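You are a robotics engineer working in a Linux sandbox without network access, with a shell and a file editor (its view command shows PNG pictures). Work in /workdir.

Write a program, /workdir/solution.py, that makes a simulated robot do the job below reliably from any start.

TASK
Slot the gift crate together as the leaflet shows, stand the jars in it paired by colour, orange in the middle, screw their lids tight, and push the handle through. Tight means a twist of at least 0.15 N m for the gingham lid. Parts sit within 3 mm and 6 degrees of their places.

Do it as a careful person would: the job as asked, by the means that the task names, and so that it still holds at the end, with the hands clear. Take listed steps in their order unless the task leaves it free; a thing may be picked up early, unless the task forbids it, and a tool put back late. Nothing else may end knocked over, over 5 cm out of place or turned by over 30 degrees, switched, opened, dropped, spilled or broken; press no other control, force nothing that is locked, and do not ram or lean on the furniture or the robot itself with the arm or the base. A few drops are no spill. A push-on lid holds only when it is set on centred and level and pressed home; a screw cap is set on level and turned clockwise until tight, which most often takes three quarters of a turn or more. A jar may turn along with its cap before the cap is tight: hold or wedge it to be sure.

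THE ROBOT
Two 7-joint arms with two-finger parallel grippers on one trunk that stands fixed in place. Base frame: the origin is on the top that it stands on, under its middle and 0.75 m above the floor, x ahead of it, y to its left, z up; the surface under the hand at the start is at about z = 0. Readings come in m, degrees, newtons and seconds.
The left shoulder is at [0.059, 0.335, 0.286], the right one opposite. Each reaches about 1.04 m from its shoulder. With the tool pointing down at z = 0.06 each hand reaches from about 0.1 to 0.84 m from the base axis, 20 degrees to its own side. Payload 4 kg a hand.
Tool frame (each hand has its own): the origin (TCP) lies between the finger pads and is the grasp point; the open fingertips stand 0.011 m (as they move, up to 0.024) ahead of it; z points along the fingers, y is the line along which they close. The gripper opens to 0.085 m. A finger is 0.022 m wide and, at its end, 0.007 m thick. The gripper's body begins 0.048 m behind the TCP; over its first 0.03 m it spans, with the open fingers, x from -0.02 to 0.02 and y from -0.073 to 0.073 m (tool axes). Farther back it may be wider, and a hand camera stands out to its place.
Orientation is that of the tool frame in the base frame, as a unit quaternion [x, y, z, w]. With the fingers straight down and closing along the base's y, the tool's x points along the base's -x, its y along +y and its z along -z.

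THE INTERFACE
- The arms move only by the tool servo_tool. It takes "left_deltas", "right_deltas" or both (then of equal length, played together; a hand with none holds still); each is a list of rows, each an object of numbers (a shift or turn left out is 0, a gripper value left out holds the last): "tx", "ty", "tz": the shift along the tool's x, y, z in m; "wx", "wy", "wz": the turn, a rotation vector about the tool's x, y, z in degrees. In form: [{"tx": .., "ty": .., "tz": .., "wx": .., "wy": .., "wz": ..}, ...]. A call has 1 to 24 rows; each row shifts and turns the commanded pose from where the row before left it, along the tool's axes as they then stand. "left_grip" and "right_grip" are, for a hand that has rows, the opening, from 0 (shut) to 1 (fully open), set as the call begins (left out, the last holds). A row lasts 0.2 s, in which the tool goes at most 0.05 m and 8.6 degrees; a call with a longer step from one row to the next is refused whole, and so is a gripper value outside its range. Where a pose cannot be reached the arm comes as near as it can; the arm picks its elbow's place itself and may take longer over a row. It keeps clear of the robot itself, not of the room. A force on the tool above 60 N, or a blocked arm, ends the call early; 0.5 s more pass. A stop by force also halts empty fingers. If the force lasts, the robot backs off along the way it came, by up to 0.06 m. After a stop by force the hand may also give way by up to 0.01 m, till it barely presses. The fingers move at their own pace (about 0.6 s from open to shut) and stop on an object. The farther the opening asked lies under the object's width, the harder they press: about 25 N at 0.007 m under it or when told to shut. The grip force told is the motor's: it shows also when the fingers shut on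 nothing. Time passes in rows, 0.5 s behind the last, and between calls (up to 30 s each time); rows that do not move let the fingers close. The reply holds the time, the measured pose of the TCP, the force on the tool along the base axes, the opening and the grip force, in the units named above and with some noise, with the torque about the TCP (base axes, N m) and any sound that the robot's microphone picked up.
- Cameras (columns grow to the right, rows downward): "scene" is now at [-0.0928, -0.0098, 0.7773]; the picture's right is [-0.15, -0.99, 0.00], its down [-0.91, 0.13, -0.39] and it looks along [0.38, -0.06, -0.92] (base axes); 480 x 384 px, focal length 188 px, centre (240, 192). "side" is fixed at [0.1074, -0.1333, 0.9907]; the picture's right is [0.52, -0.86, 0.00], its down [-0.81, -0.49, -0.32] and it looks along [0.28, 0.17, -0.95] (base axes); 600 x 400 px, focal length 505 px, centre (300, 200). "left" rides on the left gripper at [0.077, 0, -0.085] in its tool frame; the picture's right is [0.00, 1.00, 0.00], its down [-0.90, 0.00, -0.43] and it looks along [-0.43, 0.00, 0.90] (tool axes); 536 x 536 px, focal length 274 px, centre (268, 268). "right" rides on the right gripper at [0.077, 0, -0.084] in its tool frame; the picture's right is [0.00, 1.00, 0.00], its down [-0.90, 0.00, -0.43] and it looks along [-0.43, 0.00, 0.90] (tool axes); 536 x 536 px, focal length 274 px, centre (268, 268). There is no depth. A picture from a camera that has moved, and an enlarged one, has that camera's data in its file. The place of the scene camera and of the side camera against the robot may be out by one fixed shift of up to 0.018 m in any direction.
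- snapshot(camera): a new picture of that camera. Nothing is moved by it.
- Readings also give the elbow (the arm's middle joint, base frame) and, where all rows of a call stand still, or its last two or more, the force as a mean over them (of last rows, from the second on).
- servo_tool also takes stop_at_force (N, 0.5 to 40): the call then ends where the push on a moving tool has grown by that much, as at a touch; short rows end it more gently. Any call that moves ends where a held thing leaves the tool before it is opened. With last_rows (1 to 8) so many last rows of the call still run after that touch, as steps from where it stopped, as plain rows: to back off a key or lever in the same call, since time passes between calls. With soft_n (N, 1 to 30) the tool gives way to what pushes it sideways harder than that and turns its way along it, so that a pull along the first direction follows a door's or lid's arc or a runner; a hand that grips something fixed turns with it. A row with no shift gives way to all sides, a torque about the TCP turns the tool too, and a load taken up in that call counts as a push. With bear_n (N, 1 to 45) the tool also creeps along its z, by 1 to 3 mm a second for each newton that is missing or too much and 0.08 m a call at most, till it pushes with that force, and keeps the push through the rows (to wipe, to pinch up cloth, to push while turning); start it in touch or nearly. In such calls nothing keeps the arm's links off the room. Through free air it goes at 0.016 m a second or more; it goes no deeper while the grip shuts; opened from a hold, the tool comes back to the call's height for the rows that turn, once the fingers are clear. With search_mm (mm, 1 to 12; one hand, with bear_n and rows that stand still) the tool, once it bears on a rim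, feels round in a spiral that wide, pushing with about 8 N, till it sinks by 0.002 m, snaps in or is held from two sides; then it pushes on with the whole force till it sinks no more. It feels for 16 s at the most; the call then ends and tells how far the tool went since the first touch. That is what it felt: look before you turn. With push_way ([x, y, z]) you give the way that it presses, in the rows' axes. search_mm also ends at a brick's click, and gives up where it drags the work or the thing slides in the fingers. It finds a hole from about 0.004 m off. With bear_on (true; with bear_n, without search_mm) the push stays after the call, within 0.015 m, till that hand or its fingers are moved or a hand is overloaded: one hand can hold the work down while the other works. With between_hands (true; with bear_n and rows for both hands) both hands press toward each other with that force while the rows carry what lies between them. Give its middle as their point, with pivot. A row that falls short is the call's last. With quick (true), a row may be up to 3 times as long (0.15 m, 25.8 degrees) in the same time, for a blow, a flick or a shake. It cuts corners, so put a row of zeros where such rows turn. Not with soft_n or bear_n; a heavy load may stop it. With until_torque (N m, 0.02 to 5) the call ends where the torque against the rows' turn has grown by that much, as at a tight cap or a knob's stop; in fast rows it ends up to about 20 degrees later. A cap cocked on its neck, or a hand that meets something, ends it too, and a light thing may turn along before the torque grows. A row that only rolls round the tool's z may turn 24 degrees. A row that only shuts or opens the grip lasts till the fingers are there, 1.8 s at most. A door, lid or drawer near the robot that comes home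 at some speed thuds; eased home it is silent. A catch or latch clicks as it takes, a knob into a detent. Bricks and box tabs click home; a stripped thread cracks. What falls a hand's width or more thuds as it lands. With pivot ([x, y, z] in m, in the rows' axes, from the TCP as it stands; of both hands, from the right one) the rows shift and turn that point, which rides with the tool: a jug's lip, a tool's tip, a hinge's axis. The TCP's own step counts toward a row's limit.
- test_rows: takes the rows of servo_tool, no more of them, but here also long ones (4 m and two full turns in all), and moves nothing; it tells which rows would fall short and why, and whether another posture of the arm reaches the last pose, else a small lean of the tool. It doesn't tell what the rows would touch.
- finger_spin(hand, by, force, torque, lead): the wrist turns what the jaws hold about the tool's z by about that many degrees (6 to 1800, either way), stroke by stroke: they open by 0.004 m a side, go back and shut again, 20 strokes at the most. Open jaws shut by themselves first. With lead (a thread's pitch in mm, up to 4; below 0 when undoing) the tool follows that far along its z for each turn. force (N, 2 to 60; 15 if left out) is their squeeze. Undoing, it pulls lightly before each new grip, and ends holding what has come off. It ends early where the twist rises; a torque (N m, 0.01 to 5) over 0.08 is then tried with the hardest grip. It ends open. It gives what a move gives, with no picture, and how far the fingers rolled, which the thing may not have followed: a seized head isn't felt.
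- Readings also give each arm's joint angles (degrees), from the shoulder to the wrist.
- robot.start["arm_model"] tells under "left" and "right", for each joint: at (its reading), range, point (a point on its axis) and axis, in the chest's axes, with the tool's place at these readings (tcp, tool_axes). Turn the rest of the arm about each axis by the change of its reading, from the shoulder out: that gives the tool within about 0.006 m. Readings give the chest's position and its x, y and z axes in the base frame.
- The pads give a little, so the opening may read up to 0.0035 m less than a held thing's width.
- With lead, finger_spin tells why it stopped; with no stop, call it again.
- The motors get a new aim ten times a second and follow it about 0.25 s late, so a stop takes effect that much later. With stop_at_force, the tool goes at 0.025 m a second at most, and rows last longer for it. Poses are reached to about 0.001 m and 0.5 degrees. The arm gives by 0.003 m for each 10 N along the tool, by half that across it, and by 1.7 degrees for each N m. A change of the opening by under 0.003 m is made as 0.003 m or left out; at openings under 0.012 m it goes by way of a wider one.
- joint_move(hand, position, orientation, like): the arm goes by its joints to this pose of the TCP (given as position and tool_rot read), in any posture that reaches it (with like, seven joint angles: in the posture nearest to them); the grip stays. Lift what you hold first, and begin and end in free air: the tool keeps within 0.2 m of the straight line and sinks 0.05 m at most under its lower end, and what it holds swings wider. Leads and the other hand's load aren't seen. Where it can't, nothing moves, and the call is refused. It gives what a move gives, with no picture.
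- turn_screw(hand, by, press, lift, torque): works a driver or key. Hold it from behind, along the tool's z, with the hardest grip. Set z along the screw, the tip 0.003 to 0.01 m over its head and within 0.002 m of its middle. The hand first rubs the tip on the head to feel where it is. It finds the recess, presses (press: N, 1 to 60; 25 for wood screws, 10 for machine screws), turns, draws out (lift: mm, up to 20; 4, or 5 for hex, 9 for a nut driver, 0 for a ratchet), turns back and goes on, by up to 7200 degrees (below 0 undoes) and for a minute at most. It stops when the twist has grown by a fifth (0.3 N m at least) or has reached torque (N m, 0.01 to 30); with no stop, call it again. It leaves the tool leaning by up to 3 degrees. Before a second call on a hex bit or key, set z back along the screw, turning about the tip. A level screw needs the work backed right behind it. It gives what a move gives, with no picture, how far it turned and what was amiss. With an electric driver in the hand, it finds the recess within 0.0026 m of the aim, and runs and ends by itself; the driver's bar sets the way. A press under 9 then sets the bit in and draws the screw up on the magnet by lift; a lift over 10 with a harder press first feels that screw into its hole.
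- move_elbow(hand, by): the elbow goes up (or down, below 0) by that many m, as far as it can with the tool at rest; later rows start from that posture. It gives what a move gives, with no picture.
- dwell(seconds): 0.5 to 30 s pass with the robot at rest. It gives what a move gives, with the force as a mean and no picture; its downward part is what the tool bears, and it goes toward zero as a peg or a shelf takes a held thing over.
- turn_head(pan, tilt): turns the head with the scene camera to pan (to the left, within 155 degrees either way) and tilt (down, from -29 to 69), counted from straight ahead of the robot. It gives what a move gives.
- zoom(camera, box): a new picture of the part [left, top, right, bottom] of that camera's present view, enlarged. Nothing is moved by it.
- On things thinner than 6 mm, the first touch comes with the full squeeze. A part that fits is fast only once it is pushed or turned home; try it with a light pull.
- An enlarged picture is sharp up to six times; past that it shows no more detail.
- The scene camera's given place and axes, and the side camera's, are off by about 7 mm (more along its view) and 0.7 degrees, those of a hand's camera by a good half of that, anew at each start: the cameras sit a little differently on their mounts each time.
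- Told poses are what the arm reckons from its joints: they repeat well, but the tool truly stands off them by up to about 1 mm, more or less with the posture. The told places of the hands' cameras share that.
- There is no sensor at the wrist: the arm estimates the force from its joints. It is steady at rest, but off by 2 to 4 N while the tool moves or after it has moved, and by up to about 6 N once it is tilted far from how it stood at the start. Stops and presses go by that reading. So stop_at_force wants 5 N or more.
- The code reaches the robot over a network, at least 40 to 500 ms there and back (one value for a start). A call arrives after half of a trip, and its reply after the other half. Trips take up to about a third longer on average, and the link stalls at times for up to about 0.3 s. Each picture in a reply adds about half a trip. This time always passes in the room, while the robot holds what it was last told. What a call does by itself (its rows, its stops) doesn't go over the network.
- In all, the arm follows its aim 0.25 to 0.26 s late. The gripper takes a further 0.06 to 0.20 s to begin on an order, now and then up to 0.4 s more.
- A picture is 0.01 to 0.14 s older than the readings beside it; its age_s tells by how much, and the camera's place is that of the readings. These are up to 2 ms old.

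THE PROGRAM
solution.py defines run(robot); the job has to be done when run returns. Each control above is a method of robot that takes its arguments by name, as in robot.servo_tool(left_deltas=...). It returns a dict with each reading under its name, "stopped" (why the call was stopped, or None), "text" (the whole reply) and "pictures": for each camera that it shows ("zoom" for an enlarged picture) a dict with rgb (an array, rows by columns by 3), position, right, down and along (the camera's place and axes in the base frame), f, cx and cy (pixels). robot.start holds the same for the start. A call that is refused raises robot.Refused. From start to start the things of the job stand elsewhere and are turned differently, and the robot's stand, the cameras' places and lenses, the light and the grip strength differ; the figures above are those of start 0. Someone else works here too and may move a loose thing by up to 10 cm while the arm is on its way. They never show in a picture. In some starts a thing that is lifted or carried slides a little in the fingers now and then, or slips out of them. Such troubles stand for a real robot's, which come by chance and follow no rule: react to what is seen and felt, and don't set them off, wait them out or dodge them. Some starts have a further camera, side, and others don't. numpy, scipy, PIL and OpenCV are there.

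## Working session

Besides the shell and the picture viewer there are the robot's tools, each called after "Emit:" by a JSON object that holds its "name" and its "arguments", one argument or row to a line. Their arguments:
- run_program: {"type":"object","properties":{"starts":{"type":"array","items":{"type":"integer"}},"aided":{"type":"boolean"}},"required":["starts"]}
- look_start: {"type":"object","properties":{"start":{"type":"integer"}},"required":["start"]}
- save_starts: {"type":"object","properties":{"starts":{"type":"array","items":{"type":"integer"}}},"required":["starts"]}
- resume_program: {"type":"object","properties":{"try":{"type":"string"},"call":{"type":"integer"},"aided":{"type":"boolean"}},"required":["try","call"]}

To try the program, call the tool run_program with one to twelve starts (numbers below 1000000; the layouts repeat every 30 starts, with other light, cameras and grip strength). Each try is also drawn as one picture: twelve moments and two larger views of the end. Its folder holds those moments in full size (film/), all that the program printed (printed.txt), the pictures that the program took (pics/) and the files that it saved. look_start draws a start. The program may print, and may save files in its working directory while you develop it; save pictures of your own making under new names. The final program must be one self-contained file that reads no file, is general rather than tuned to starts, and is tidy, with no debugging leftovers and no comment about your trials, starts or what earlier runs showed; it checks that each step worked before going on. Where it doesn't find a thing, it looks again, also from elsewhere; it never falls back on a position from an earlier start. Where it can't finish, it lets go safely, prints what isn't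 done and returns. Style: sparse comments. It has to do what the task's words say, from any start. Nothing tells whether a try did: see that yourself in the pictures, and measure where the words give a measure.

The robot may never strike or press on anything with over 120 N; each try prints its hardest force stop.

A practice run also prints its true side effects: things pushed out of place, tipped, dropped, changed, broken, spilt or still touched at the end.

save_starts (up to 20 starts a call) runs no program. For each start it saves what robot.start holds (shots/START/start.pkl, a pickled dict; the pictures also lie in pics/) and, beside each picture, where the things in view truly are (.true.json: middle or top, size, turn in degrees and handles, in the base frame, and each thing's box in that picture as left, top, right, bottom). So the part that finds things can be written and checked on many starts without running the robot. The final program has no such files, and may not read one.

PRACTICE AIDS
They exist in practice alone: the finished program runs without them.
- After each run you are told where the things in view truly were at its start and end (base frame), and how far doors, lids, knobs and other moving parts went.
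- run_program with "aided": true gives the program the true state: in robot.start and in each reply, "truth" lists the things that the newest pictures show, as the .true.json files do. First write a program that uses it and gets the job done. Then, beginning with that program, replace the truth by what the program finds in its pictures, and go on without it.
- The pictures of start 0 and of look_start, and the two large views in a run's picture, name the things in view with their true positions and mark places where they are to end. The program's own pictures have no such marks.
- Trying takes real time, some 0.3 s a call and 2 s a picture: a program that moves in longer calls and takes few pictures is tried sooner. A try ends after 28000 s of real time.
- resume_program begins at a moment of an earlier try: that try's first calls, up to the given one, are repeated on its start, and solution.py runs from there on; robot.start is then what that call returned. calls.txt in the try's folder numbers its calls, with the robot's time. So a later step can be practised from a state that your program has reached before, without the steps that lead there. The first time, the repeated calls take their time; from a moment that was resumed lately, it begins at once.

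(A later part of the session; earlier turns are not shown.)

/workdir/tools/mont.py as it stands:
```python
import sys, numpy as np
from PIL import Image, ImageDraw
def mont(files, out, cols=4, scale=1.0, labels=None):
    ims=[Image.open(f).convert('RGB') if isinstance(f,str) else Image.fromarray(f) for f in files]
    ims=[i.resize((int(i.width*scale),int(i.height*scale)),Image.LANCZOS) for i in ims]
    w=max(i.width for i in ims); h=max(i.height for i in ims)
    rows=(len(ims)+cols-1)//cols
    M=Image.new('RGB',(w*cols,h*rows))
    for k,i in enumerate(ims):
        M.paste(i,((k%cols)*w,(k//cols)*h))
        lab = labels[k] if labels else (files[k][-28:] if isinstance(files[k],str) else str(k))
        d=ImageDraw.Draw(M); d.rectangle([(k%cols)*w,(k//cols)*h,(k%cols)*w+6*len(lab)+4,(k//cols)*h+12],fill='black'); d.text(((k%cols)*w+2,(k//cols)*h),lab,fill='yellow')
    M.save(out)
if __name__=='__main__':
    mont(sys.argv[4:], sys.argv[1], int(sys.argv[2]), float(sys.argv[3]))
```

Emit:
{"name": "run_program", "arguments": {
  "starts": [0,13,14,19],
  "aided": true
}}

```text
start 0: the program ran to its end; ended at 67 s after 42 calls; force stops 0; side effects: none; picture: runs/006_start0/film.png
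truly, at the start (base frame, m): crate end middle [0.348, 0.22, 0.072], turned -90.0 degrees; crate side middle [0.515, 0.27, 0.028], turned -90.0 degrees; short divider middle [0.21, 0.05, 0.015], turned -120.0 degrees; crate end middle [0.292, 0.22, 0.072], turned -90.0 degrees; crate side middle [0.463, 0.27, 0.028], turned -90.0 degrees; short divider middle [0.568, -0.056, 0.004], turned -87.0 degrees; long divider middle [0.224, 0.283, 0.009], turned -76.0 degrees; little cherry jam jar middle [0.513, -0.17, 0.035], turned -90.0 degrees; little cherry jam jar middle [0.437, -0.25, 0.035], turned -90.0 degrees; little apricot jam jar middle [0.513, -0.25, 0.035], turned -90.0 degrees; little apricot jam jar middle [0.437, -0.33, 0.035], turned -90.0 degrees; little grape jam jar middle [0.513, -0.33, 0.035], turned -90.0 degrees; little grape jam jar middle [0.437, -0.17, 0.035], turned -90.0 degrees; crate handle middle [0.515, 0.0, 0.023], turned 0.0 degrees; gingham lid middle [0.361, -0.17, 0.015], turned -90.0 degrees; gingham lid middle [0.194, -0.117, 0.006], turned -24.0 degrees
truly, at the end (base frame, m): crate end middle [0.348, 0.22, 0.072], turned -90.0 degrees; crate side middle [0.515, 0.27, 0.028], turned -90.0 degrees; short divider middle [0.21, 0.05, 0.015], turned -120.0 degrees; crate end middle [0.292, 0.22, 0.072], turned -90.0 degrees; crate side middle [0.463, 0.27, 0.028], turned -90.0 degrees; short divider middle [0.568, -0.056, 0.004], turned -87.0 degrees; long divider middle [0.224, 0.283, 0.009], turned -76.0 degrees; little cherry jam jar middle [0.513, -0.17, 0.035], turned -90.0 degrees; little cherry jam jar middle [0.437, -0.25, 0.035], turned -90.0 degrees; little apricot jam jar middle [0.513, -0.25, 0.035], turned -90.0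 degrees; little apricot jam jar middle [0.437, -0.33, 0.035], turned -90.0 degrees; little grape jam jar middle [0.513, -0.33, 0.035], turned -90.0 degrees; little grape jam jar middle [0.437, -0.17, 0.035], turned -90.0 degrees; crate handle middle [0.515, 0.0, 0.023], turned 0.0 degrees; gingham lid middle [0.361, -0.17, 0.015], turned -90.0 degrees; gingham lid middle [0.194, -0.117, 0.006], turned -24.0 degrees
.3,  0.1]), array([ 0.01,  0.02, -0.11])) [11.7, 12.2, -20.0, 95.8, 10.3, 64.4, -34.6] [0.1459, 0.3182, 0.6979]
left [0.24, 0.12, 0.28] (180, 10) (array([0.6, 0.5, 0. ]), array([ 0.01, -0.1 , -0.11])) [22.8, -6.6, -31.3, 117.8, 5.3, 62.0, -56.2] [0.0151, 0.3559, 0.7029]
left [ 0.34  -0.032  0.182] 270 0 (array([ 0.1, -0. , -0.3]), array([-0.  , -0.16,  0.  ])) [37.9, 29.1, -21.3, 94.7, 12.0, 58.4, -153.0] [0.2241, 0.2099, 0.655]
left [ 0.355 -0.     0.194] 180 -15 (array([-0.5,  0.6, -0.1]), array([-0.1 ,  0.06,  0.13])) [13.1, 41.5, -49.6, 85.3, 18.3, 74.7, -63.3] [0.33, 0.275, 0.6042]
left [0.231 0.    0.202] 180 25 (array([0.3, 0.1, 0.4]), array([0.11, 0.18, 0.02])) [58.5, 16.4, -29.8, 117.7, 41.7, 54.9, -114.0] [0.1259, 0.235, 0.6901]
left [0.34  0.032 0.182] 90 0 (array([-0.3,  0. , -0.3]), array([ 0.16, -0.  , -0.16])) [3.2, 41.5, -71.3, 103.0, 42.5, 68.0, 2.3] [0.334, 0.3251, 0.6051]
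left [0.371 0.006 0.182] 10 0 (array([-0.2,  0.1,  0.1]), array([ 0.  ,  0.  , -0.13])) [4.0, 56.8, -85.8, 95.3, 57.2, 83.6, 74.0] [0.409, 0.3169, 0.5211]
right [0.42, -0.33, 0.3] (-90, 15) (array([-0.2,  0.4,  0. ]), array([ 0.02, -0.21, -0.27])) [-61.2, 20.2, -65.0, 97.9, 3.4, 72.4, 86.6] [0.1189, -0.457, 0.6831]
right [0.4, -0.1, 0.3] (-90, 15) (array([0. , 0.1, 0. ]), array([ 0.02, -0.21, -0.27])) [-22.4, 19.2, -61.2, 97.4, 5.4, 63.9, 51.8] [0.1797, -0.3891, 0.685]
right [0.45, -0.15, 0.3] (-180, 10) (array([0.5, 0.1, 0. ]), array([-0.23,  0.02, -0.02])) [0.4, 14.3, -35.1, 95.1, 15.3, 65.6, -39.6] [0.16, -0.336, 0.694]
right [0.24, -0.12, 0.28] (-180, 10) (array([ 0.5, -0.2,  1. ]), array([-0.23,  0.02, -0.02])) [4.2, -7.9, -46.9, 117.1, 2.5, 62.2, -52.2] [-0.002, -0.342, 0.702]
right [0.34  0.032 0.182] 270 0 (array([0.5, 0.3, 0.6]), array([-0.16, -0.  , -0.08])) [33.0, 30.6, -29.1, 94.2, 16.8, 59.8, -157.3] [0.2411, -0.2201, 0.65]
right [0.355 0.    0.194] 180 -15 (array([ 0.3, -0. ,  0.5]), array([ 0.33, -0.18, -0.16])) [9.6, 45.0, -58.3, 85.3, 24.5, 76.5, -68.8] [0.351, -0.2899, 0.5871]
right [ 0.231 -0.     0.202] 180 25 (array([-0.5,  0. ,  0.3]), array([-0.14, -0.07,  0.09])) [51.9, 18.1, -38.9, 117.6, 44.8, 57.3, -117.4] [0.144, -0.2339, 0.6869]
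right [ 0.34  -0.032  0.182] 90 0 (array([-0.5,  0.2,  0.6]), array([ 0.08,  0.08, -0.16])) [1.6, 45.3, -77.0, 103.0, 46.7, 71.6, -2.1] [0.3552, -0.3318, 0.586]
right [ 0.371 -0.006  0.182] 10 0 (array([-0.2,  0.1, -0.1]), array([0.01, 0.11, 0.02])) [4.1, 60.8, -90.6, 95.1, 60.7, 88.0, 71.1] [0.424, -0.3158, 0.4961]

start 13: the program ran to its end; ended at 68 s after 42 calls; force stops 0; side effects: none; picture: runs/006_start13/film.png
truly, at the start (base frame, m): crate end middle [0.348, 0.22, 0.072], turned -90.0 degrees; crate side middle [0.515, 0.27, 0.028], turned -90.0 degrees; short divider middle [0.489, 0.098, 0.013], turned 74.0 degrees; crate end middle [0.292, 0.22, 0.072], turned -90.0 degrees; crate side middle [0.463, 0.27, 0.028], turned -90.0 degrees; short divider middle [0.566, -0.028, 0.004], turned -89.0 degrees; long divider middle [0.408, 0.27, 0.024], turned -90.0 degrees; little cherry jam jar middle [0.531, -0.182, 0.035], turned 145.0 degrees; little cherry jam jar middle [0.437, -0.25, 0.035], turned -90.0 degrees; little apricot jam jar middle [0.513, -0.25, 0.035], turned -90.0 degrees; little apricot jam jar middle [0.437, -0.33, 0.035], turned -90.0 degrees; little grape jam jar middle [0.616, -0.339, 0.026], turned -100.0 degrees; little grape jam jar middle [0.437, -0.17, 0.035], turned -90.0 degrees; crate handle middle [0.515, 0.0, 0.023], turned 0.0 degrees; gingham lid middle [0.361, -0.17, 0.015], turned -90.0 degrees; gingham lid middle [0.244, -0.169, 0.013], turned 164.0 degrees
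truly, at the end (base frame, m): crate end middle [0.348, 0.22, 0.072], turned -90.0 degrees; crate side middle [0.515, 0.27, 0.028], turned -90.0 degrees; short divider middle [0.489, 0.098, 0.013], turned 74.0 degrees; crate end middle [0.292, 0.22, 0.072], turned -90.0 degrees; crate side middle [0.463, 0.27, 0.028], turned -90.0 degrees; short divider middle [0.566, -0.028, 0.004], turned -89.0 degrees; long divider middle [0.408, 0.27, 0.024], turned -90.0 degrees; little cherry jam jar middle [0.531, -0.182, 0.035], turned 145.0 degrees; little cherry jam jar middle [0.437, -0.25, 0.035], turned -90.0 degrees; little apricot jam jar middle [0.513, -0.25, 0.035], turned -90.0 degrees; little apricot jam jar middle [0.437, -0.33, 0.035], turned -90.0 degrees; little grape jam jar middle [0.616, -0.339, 0.026], turned -100.0 degrees; little grape jam jar middle [0.437, -0.17, 0.035], turned -90.0 degrees; crate handle middle [0.515, 0.0, 0.023], turned 0.0 degrees; gingham lid middle [0.361, -0.17, 0.015], turned -90.0 degrees; gingham lid middle [0.244, -0.169, 0.013], turned 164.0 degrees
  0.2, -0.2]), array([-0.02,  0.24,  0.23])) [28.4, 11.3, 0.6, 96.0, 5.0, 64.1, -29.8] [0.1349, 0.2959, 0.6981]
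left [0.24, 0.12, 0.28] (180, 10) (array([ 0.3, -0.3,  0.9]), array([-0.01,  0.13,  0.11])) [42.2, -6.0, -14.4, 117.9, 7.6, 62.7, -60.0] [0.0301, 0.365, 0.7041]
left [ 0.34  -0.032  0.182] 270 0 (array([0. , 0.3, 0.4]), array([0., 0., 0.])) [51.6, 27.1, -0.7, 95.3, 0.4, 57.6, -142.4] [0.183, 0.183, 0.6601]
left [ 0.355 -0.     0.194] 180 -15 (array([-0.2,  0.6, -0.1]), array([-0.11, -0.05,  0.01])) [25.8, 34.6, -25.1, 85.9, 2.9, 72.3, -49.2] [0.276, 0.2321, 0.6339]
left [0.231 0.    0.202] 180 25 (array([-0.3, -0.2,  0.4]), array([-0.11,  0.29, -0.02])) [78.5, 13.9, -5.1, 118.4, 34.5, 50.1, -106.5] [0.0849, 0.233, 0.694]
left [0.34  0.032 0.182] 90 0 (array([ 0.3, -0.2,  0.4]), array([-0.16,  0.  , -0.16])) [14.7, 28.8, -45.6, 103.5, 23.9, 57.7, 20.2] [0.254, 0.2871, 0.6569]
left [0.371 0.006 0.182] 10 0 (array([0. , 0.1, 0.6]), array([0.23, 0.02, 0.1 ])) [8.5, 42.5, -64.4, 95.0, 40.7, 69.4, 87.5] [0.3382, 0.298, 0.6]
right [0.42, -0.33, 0.3] (-90, 15) (array([ 0. ,  0. , -0.1]), array([ 0.11,  0.04, -0.32])) [-47.4, 14.0, -43.2, 98.0, -5.7, 73.1, 96.5] [0.1211, -0.4072, 0.695]
right [0.4, -0.1, 0.3] (-90, 15) (array([ 0.3,  0.3, -0.8]), array([ 0.11,  0.02, -0.16])) [-15.7, 16.2, -50.3, 97.5, -0.4, 63.9, 57.4] [0.166, -0.3679, 0.691]
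right [0.45, -0.15, 0.3] (-180, 10) (array([ 0.5,  0.3, -0.2]), array([ 0.01, -0.1 , -0.11])) [5.1, 13.3, -28.6, 95.4, 13.0, 64.8, -37.4] [0.154, -0.3282, 0.696]
right [0.24, -0.12, 0.28] (-180, 10) (array([ 0.2, -0.5, -0.2]), array([ 0.01, -0.1 , -0.11])) [14.7, -7.1, -38.2, 117.7, 4.1, 61.9, -54.7] [0.007, -0.3508, 0.703]
right [0.34  0.032 0.182] 270 0 (array([ 0.1,  0. , -0.6]), array([-0.24, -0.08, -0.08])) [36.8, 29.6, -23.2, 94.5, 13.4, 58.9, -154.3] [0.2278, -0.2119, 0.653]
right [0.355 0.    0.194] 180 -15 (array([ 0.4,  0.2, -0.7]), array([ 0.23,  0.06, -0.03])) [12.2, 42.4, -51.7, 85.1, 19.9, 75.1, -64.5] [0.3361, -0.2779, 0.6001]
right [ 0.231 -0.     0.202] 180 25 (array([ 0.6, -0.2,  0.4]), array([ 0.02,  0.18, -0.11])) [55.8, 16.9, -33.2, 117.7, 42.6, 55.5, -115.1] [0.1319, -0.2351, 0.6889]
right [ 0.34  -0.032  0.182] 90 0 (array([-0.1,  0.1,  0. ]), array([ 0.08,  0.24, -0.16])) [3.0, 41.4, -71.3, 103.0, 42.4, 67.9, 2.3] [0.334, -0.3249, 0.605]
right [ 0.371 -0.006  0.182] 10 0 (array([ 0.1, -0.2, -0.3]), array([0.13, 0.22, 0.02])) [3.9, 57.3, -86.3, 95.2, 57.4, 83.8, 73.8] [0.411, -0.3179, 0.5191]

start 14: the program ran to its end; ended at 75 s after 42 calls; force stops 0; side effects: none; picture: runs/006_start14/film.png
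truly, at the start (base frame, m): crate end middle [0.248, 0.22, 0.072], turned -90.0 degrees; crate side middle [0.415, 0.27, 0.028], turned -90.0 degrees; short divider middle [0.355, 0.07, 0.024], turned -90.0 degrees; crate end middle [0.192, 0.22, 0.072], turned -90.0 degrees; crate side middle [0.363, 0.27, 0.028], turned -90.0 degrees; short divider middle [0.355, -0.07, 0.024], turned -90.0 degrees; long divider middle [0.308, 0.27, 0.024], turned -90.0 degrees; little cherry jam jar middle [0.413, -0.17, 0.035], turned -90.0 degrees; little cherry jam jar middle [0.337, -0.25, 0.035], turned -90.0 degrees; little apricot jam jar middle [0.413, -0.25, 0.035], turned -90.0 degrees; little apricot jam jar middle [0.337, -0.33, 0.035], turned -90.0 degrees; little grape jam jar middle [0.497, -0.323, 0.026], turned 175.0 degrees; little grape jam jar middle [0.337, -0.17, 0.035], turned -90.0 degrees; crate handle middle [0.415, 0.0, 0.023], turned 0.0 degrees; gingham lid middle [0.261, -0.17, 0.015], turned -90.0 degrees; gingham lid middle [0.177, -0.183, 0.015], turned -58.0 degrees
truly, at the end (base frame, m): crate end middle [0.248, 0.22, 0.072], turned -90.0 degrees; crate side middle [0.415, 0.27, 0.028], turned -90.0 degrees; short divider middle [0.355, 0.07, 0.024], turned -90.0 degrees; crate end middle [0.192, 0.22, 0.072], turned -90.0 degrees; crate side middle [0.363, 0.27, 0.028], turned -90.0 degrees; short divider middle [0.355, -0.07, 0.024], turned -90.0 degrees; long divider middle [0.308, 0.27, 0.024], turned -90.0 degrees; little cherry jam jar middle [0.413, -0.17, 0.035], turned -90.0 degrees; little cherry jam jar middle [0.337, -0.25, 0.035], turned -90.0 degrees; little apricot jam jar middle [0.413, -0.25, 0.035], turned -90.0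 degrees; little apricot jam jar middle [0.337, -0.33, 0.035], turned -90.0 degrees; little grape jam jar middle [0.497, -0.323, 0.026], turned 175.0 degrees; little grape jam jar middle [0.337, -0.17, 0.035], turned -90.0 degrees; crate handle middle [0.415, 0.0, 0.023], turned 0.0 degrees; gingham lid middle [0.261, -0.17, 0.015], turned -90.0 degrees; gingham lid middle [0.177, -0.183, 0.015], turned -58.0 degrees
0.01, -0.21,  0.11])) [16.8, 11.7, -13.8, 96.0, 8.7, 64.0, -33.5] [0.142, 0.311, 0.6981]
left [0.24, 0.12, 0.28] (180, 10) (array([ 0.3, -0.3,  0.6]), array([-0.01,  0.13,  0.11])) [28.8, -6.2, -26.2, 117.6, 6.0, 62.4, -57.6] [0.0209, 0.3579, 0.704]
left [ 0.24  -0.032  0.182] 270 0 (array([ 0.5, -0.4,  0.5]), array([0.  , 0.16, 0.16])) [47.2, 23.0, -21.7, 104.6, 10.0, 54.4, -163.2] [0.174, 0.2148, 0.6741]
left [ 0.255 -0.     0.194] 180 -15 (array([ 0.3, -0.5,  0.2]), array([-0.1 ,  0.06,  0.13])) [16.9, 33.1, -50.3, 99.3, 12.5, 65.6, -69.7] [0.2781, 0.2719, 0.6409]
left [0.131 0.    0.202] 180 25 (array([ 0.1, -0.4, -0.1]), array([-0.16, -0.07,  0.2 ])) [76.4, 16.7, -29.3, 117.3, 37.5, 61.0, -127.7] [0.094, 0.2172, 0.6901]
left [0.24  0.032 0.182] 90 0 (array([ 0.1, -0.2,  0.5]), array([-0.  , -0.16,  0.08])) [11.3, 29.4, -66.3, 113.6, 32.0, 58.1, -3.0] [0.2589, 0.2989, 0.655]
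left [0.271 0.006 0.182] 10 0 (array([ 0. , -0. ,  0.4]), array([-0.1 , -0.12,  0.21])) [8.7, 47.5, -83.3, 107.0, 49.9, 73.7, 62.7] [0.3639, 0.2949, 0.5749]
right [0.42, -0.33, 0.3] (-90, 15) (array([ 0.4, -0.3, -0.4]), array([0.37, 0.23, 0.11])) [-42.5, 13.1, -36.4, 97.9, -7.8, 73.6, 99.1] [0.1229, -0.3972, 0.696]
right [0.4, -0.1, 0.3] (-90, 15) (array([-0.5, -0.1,  0.6]), array([ 0.03, -0.1 ,  0.15])) [-13.2, 14.9, -46.4, 97.6, -2.3, 64.0, 59.6] [0.159, -0.361, 0.6941]
right [0.45, -0.15, 0.3] (-180, 10) (array([ 0. , -0.2,  0.6]), array([ 0.31, -0.21,  0.37])) [6.5, 12.7, -26.4, 95.7, 11.9, 64.4, -36.0] [0.1501, -0.326, 0.6972]
right [0.24, -0.12, 0.28] (-180, 10) (array([ 0.1, -0.3,  1.1]), array([ 0.21, -0.1 ,  0.25])) [16.4, -7.2, -36.5, 117.6, 4.1, 61.9, -54.4] [0.0081, -0.3521, 0.7029]
right [0.24  0.032 0.182] 270 0 (array([0.1, 0.4, 0.8]), array([-0.08,  0.24,  0.16])) [43.0, 23.9, -27.7, 104.4, 13.1, 55.1, -166.1] [0.187, -0.22, 0.6719]
right [0.255 0.    0.194] 180 -15 (array([-0. , -0.2,  0.9]), array([0.26, 0.29, 0.2 ])) [13.6, 35.7, -56.5, 99.2, 16.4, 66.6, -73.4] [0.2961, -0.2811, 0.6309]
right [ 0.131 -0.     0.202] 180 25 (array([ 0.2, -0.1,  0.9]), array([ 0.25,  0.04, -0.06])) [72.8, 17.1, -33.7, 117.3, 38.5, 61.9, -128.7] [0.1021, -0.2169, 0.689]
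right [ 0.24  -0.032  0.182] 90 0 (array([-0. ,  0.5,  0.8]), array([ 0.24, -0.08,  0.16])) [8.0, 34.6, -74.7, 113.6, 38.4, 61.9, -9.9] [0.293, -0.307, 0.636]
right [ 0.271 -0.006  0.182] 10 0 (array([-0.2,  0. ,  0.8]), array([ 0.23, -0.02,  0.13])) [8.5, 53.6, -90.3, 107.0, 54.9, 80.1, 57.6] [0.3929, -0.2923, 0.54]

start 19: the program ran to its end; ended at 72 s after 42 calls; force stops 0; side effects: none; picture: runs/006_start19/film.png
truly, at the start (base frame, m): crate end middle [0.348, 0.22, 0.072], turned -90.0 degrees; crate side middle [0.515, 0.27, 0.028], turned -90.0 degrees; short divider middle [0.565, 0.172, 0.008], turned 90.0 degrees; crate end middle [0.292, 0.22, 0.072], turned -90.0 degrees; crate side middle [0.463, 0.27, 0.028], turned -90.0 degrees; short divider middle [0.46, -0.056, 0.024], turned -131.0 degrees; long divider middle [0.408, 0.27, 0.024], turned -90.0 degrees; little cherry jam jar middle [0.532, -0.181, 0.035], turned -119.0 degrees; little cherry jam jar middle [0.476, -0.264, 0.035], turned 34.0 degrees; little apricot jam jar middle [0.611, -0.316, 0.026], turned 110.0 degrees; little apricot jam jar middle [0.437, -0.33, 0.035], turned -90.0 degrees; little grape jam jar middle [0.513, -0.33, 0.035], turned -90.0 degrees; little grape jam jar middle [0.437, -0.17, 0.035], turned -90.0 degrees; crate handle middle [0.515, 0.0, 0.023], turned 0.0 degrees; gingham lid middle [0.361, -0.17, 0.015], turned -90.0 degrees; gingham lid middle [0.293, -0.185, 0.015], turned -2.0 degrees
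truly, at the end (base frame, m): crate end middle [0.348, 0.22, 0.072], turned -90.0 degrees; crate side middle [0.515, 0.27, 0.028], turned -90.0 degrees; short divider middle [0.565, 0.172, 0.008], turned 90.0 degrees; crate end middle [0.292, 0.22, 0.072], turned -90.0 degrees; crate side middle [0.463, 0.27, 0.028], turned -90.0 degrees; short divider middle [0.46, -0.056, 0.024], turned -131.0 degrees; long divider middle [0.408, 0.27, 0.024], turned -90.0 degrees; little cherry jam jar middle [0.532, -0.181, 0.035], turned -119.0 degrees; little cherry jam jar middle [0.476, -0.264, 0.035], turned 34.0 degrees; little apricot jam jar middle [0.611, -0.316, 0.026], turned 110.0 degrees; little apricot jam jar middle [0.437, -0.33, 0.035], turned -90.0 degrees; little grape jam jar middle [0.513, -0.33, 0.035], turned -90.0 degrees; little grape jam jar middle [0.437, -0.17, 0.035], turned -90.0 degrees; crate handle middle [0.515, 0.0, 0.023], turned 0.0 degrees; gingham lid middle [0.361, -0.17, 0.015], turned -90.0 degrees; gingham lid middle [0.293, -0.185, 0.015], turned -2.0 degrees
[0. , 0.1, 0.2]), array([-0.1 ,  0.24, -0.12])) [26.5, 11.2, -1.6, 96.1, 5.3, 64.0, -29.9] [0.136, 0.2981, 0.6989]
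left [0.24, 0.12, 0.28] (180, 10) (array([ 0.2, -0.3,  0.6]), array([-0.1 ,  0.13, -0.12])) [40.1, -6.1, -16.2, 118.0, 7.2, 62.5, -59.2] [0.0278, 0.3639, 0.704]
left [ 0.34  -0.032  0.182] 270 0 (array([-0.1, -0.3,  0.1]), array([ 0.08,  0.08, -0.16])) [50.3, 27.4, -2.7, 94.9, 1.5, 57.9, -143.2] [0.188, 0.185, 0.6589]
left [ 0.355 -0.     0.194] 180 -15 (array([-0.4,  0.4,  0.5]), array([0.03, 0.06, 0.23])) [23.7, 35.3, -28.9, 85.8, 5.1, 72.5, -51.5] [0.283, 0.2392, 0.6309]
left [0.231 0.    0.202] 180 25 (array([-0.3, -0.2,  1. ]), array([0.09, 0.04, 0.14])) [75.2, 14.2, -9.4, 118.1, 35.8, 51.2, -108.1] [0.091, 0.232, 0.6939]
left [0.34  0.032 0.182] 90 0 (array([ 0. , -0.3,  0.4]), array([ 0.16, -0.  ,  0.16])) [12.2, 30.7, -50.5, 103.2, 27.3, 59.3, 16.7] [0.268, 0.293, 0.6501]
left [0.371 0.006 0.182] 10 0 (array([-0.3,  0.7,  0.6]), array([-0.22, -0.13,  0.21])) [6.5, 45.1, -69.4, 95.6, 44.5, 71.3, 84.0] [0.353, 0.3061, 0.5869]
right [0.42, -0.33, 0.3] (-90, 15) (array([0.1, 0.2, 0.4]), array([ 0.11, -0.14, -0.18])) [-55.8, 16.7, -55.3, 97.9, -1.5, 72.6, 92.0] [0.119, -0.4311, 0.6901]
right [0.4, -0.1, 0.3] (-90, 15) (array([0. , 0.2, 0.3]), array([ 0.11, -0.14, -0.18])) [-20.0, 17.7, -56.9, 97.5, 2.7, 63.7, 54.5] [0.1719, -0.3801, 0.6879]
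right [0.45, -0.15, 0.3] (-180, 10) (array([0.6, 0.5, 0.2]), array([ 0.12, -0.33, -0.1 ])) [2.1, 13.6, -32.5, 95.5, 14.3, 64.8, -38.7] [0.156, -0.333, 0.6961]
right [0.24, -0.12, 0.28] (-180, 10) (array([ 0.6, -0.4,  0.4]), array([ 0.02, -0.21, -0.23])) [7.4, -7.8, -44.1, 117.5, 2.9, 61.8, -52.9] [-0.0, -0.3449, 0.702]
right [0.34  0.032 0.182] 270 0 (array([0.9, 0. , 0.6]), array([ 0.  ,  0.  , -0.16])) [33.7, 30.2, -27.6, 94.4, 15.7, 59.3, -156.4] [0.237, -0.2189, 0.6509]
right [0.355 0.    0.194] 180 -15 (array([0.6, 0.1, 0.6]), array([ 0.07,  0.06, -0.36])) [10.6, 43.9, -55.6, 85.0, 22.5, 76.1, -67.1] [0.3449, -0.2849, 0.592]
right [ 0.231 -0.     0.202] 180 25 (array([ 0.5,  0.4, -0. ]), array([ 0.2 , -0.07,  0.16])) [53.3, 17.5, -36.7, 117.8, 44.2, 56.2, -116.5] [0.1391, -0.2351, 0.688]
right [ 0.34  -0.032  0.182] 90 0 (array([0.7, 0.5, 0.9]), array([ 0.16,  0.  , -0.  ])) [2.0, 44.3, -75.6, 102.8, 45.8, 70.7, -0.8] [0.3499, -0.3298, 0.5911]
right [ 0.371 -0.006  0.182] 10 0 (array([0.6, 0.7, 0.7]), array([ 0.  ,  0.  , -0.21])) [4.2, 59.5, -89.0, 94.9, 59.6, 86.7, 71.9] [0.4188, -0.3149, 0.5052]
```

```bash
cd /workdir; ls runs/006_start0/pics/*.png | xargs -n1 basename | tr '\n' ' '; python3 - <<'EOF'
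import glob,sys
sys.path.insert(0,'tools')
from mont import mont
fs=[]
for s in (0,13,19):
    f=sorted(glob.glob(f'runs/006_start{s}/pics/*_left.png'))[1:]
    g=sorted(glob.glob(f'runs/006_start{s}/pics/*_right.png'))[1:]
    fs+=[f[1],f[2],f[3],g[2]]
mont(fs,'v/m0.png',4,0.9)
EOF
```

```text
000_left.png 000_right.png 000_scene.png 000_side.png 005_left.png 007_left.png 010_left.png 012_left.png 015_left.png 017_left.png 020_left.png 022_left.png 025_left.png 030_right.png 032_right.png 035_right.png 037_right.png 040_right.png 042_right.png 045_right.png 047_right.png 050_right.png 
```

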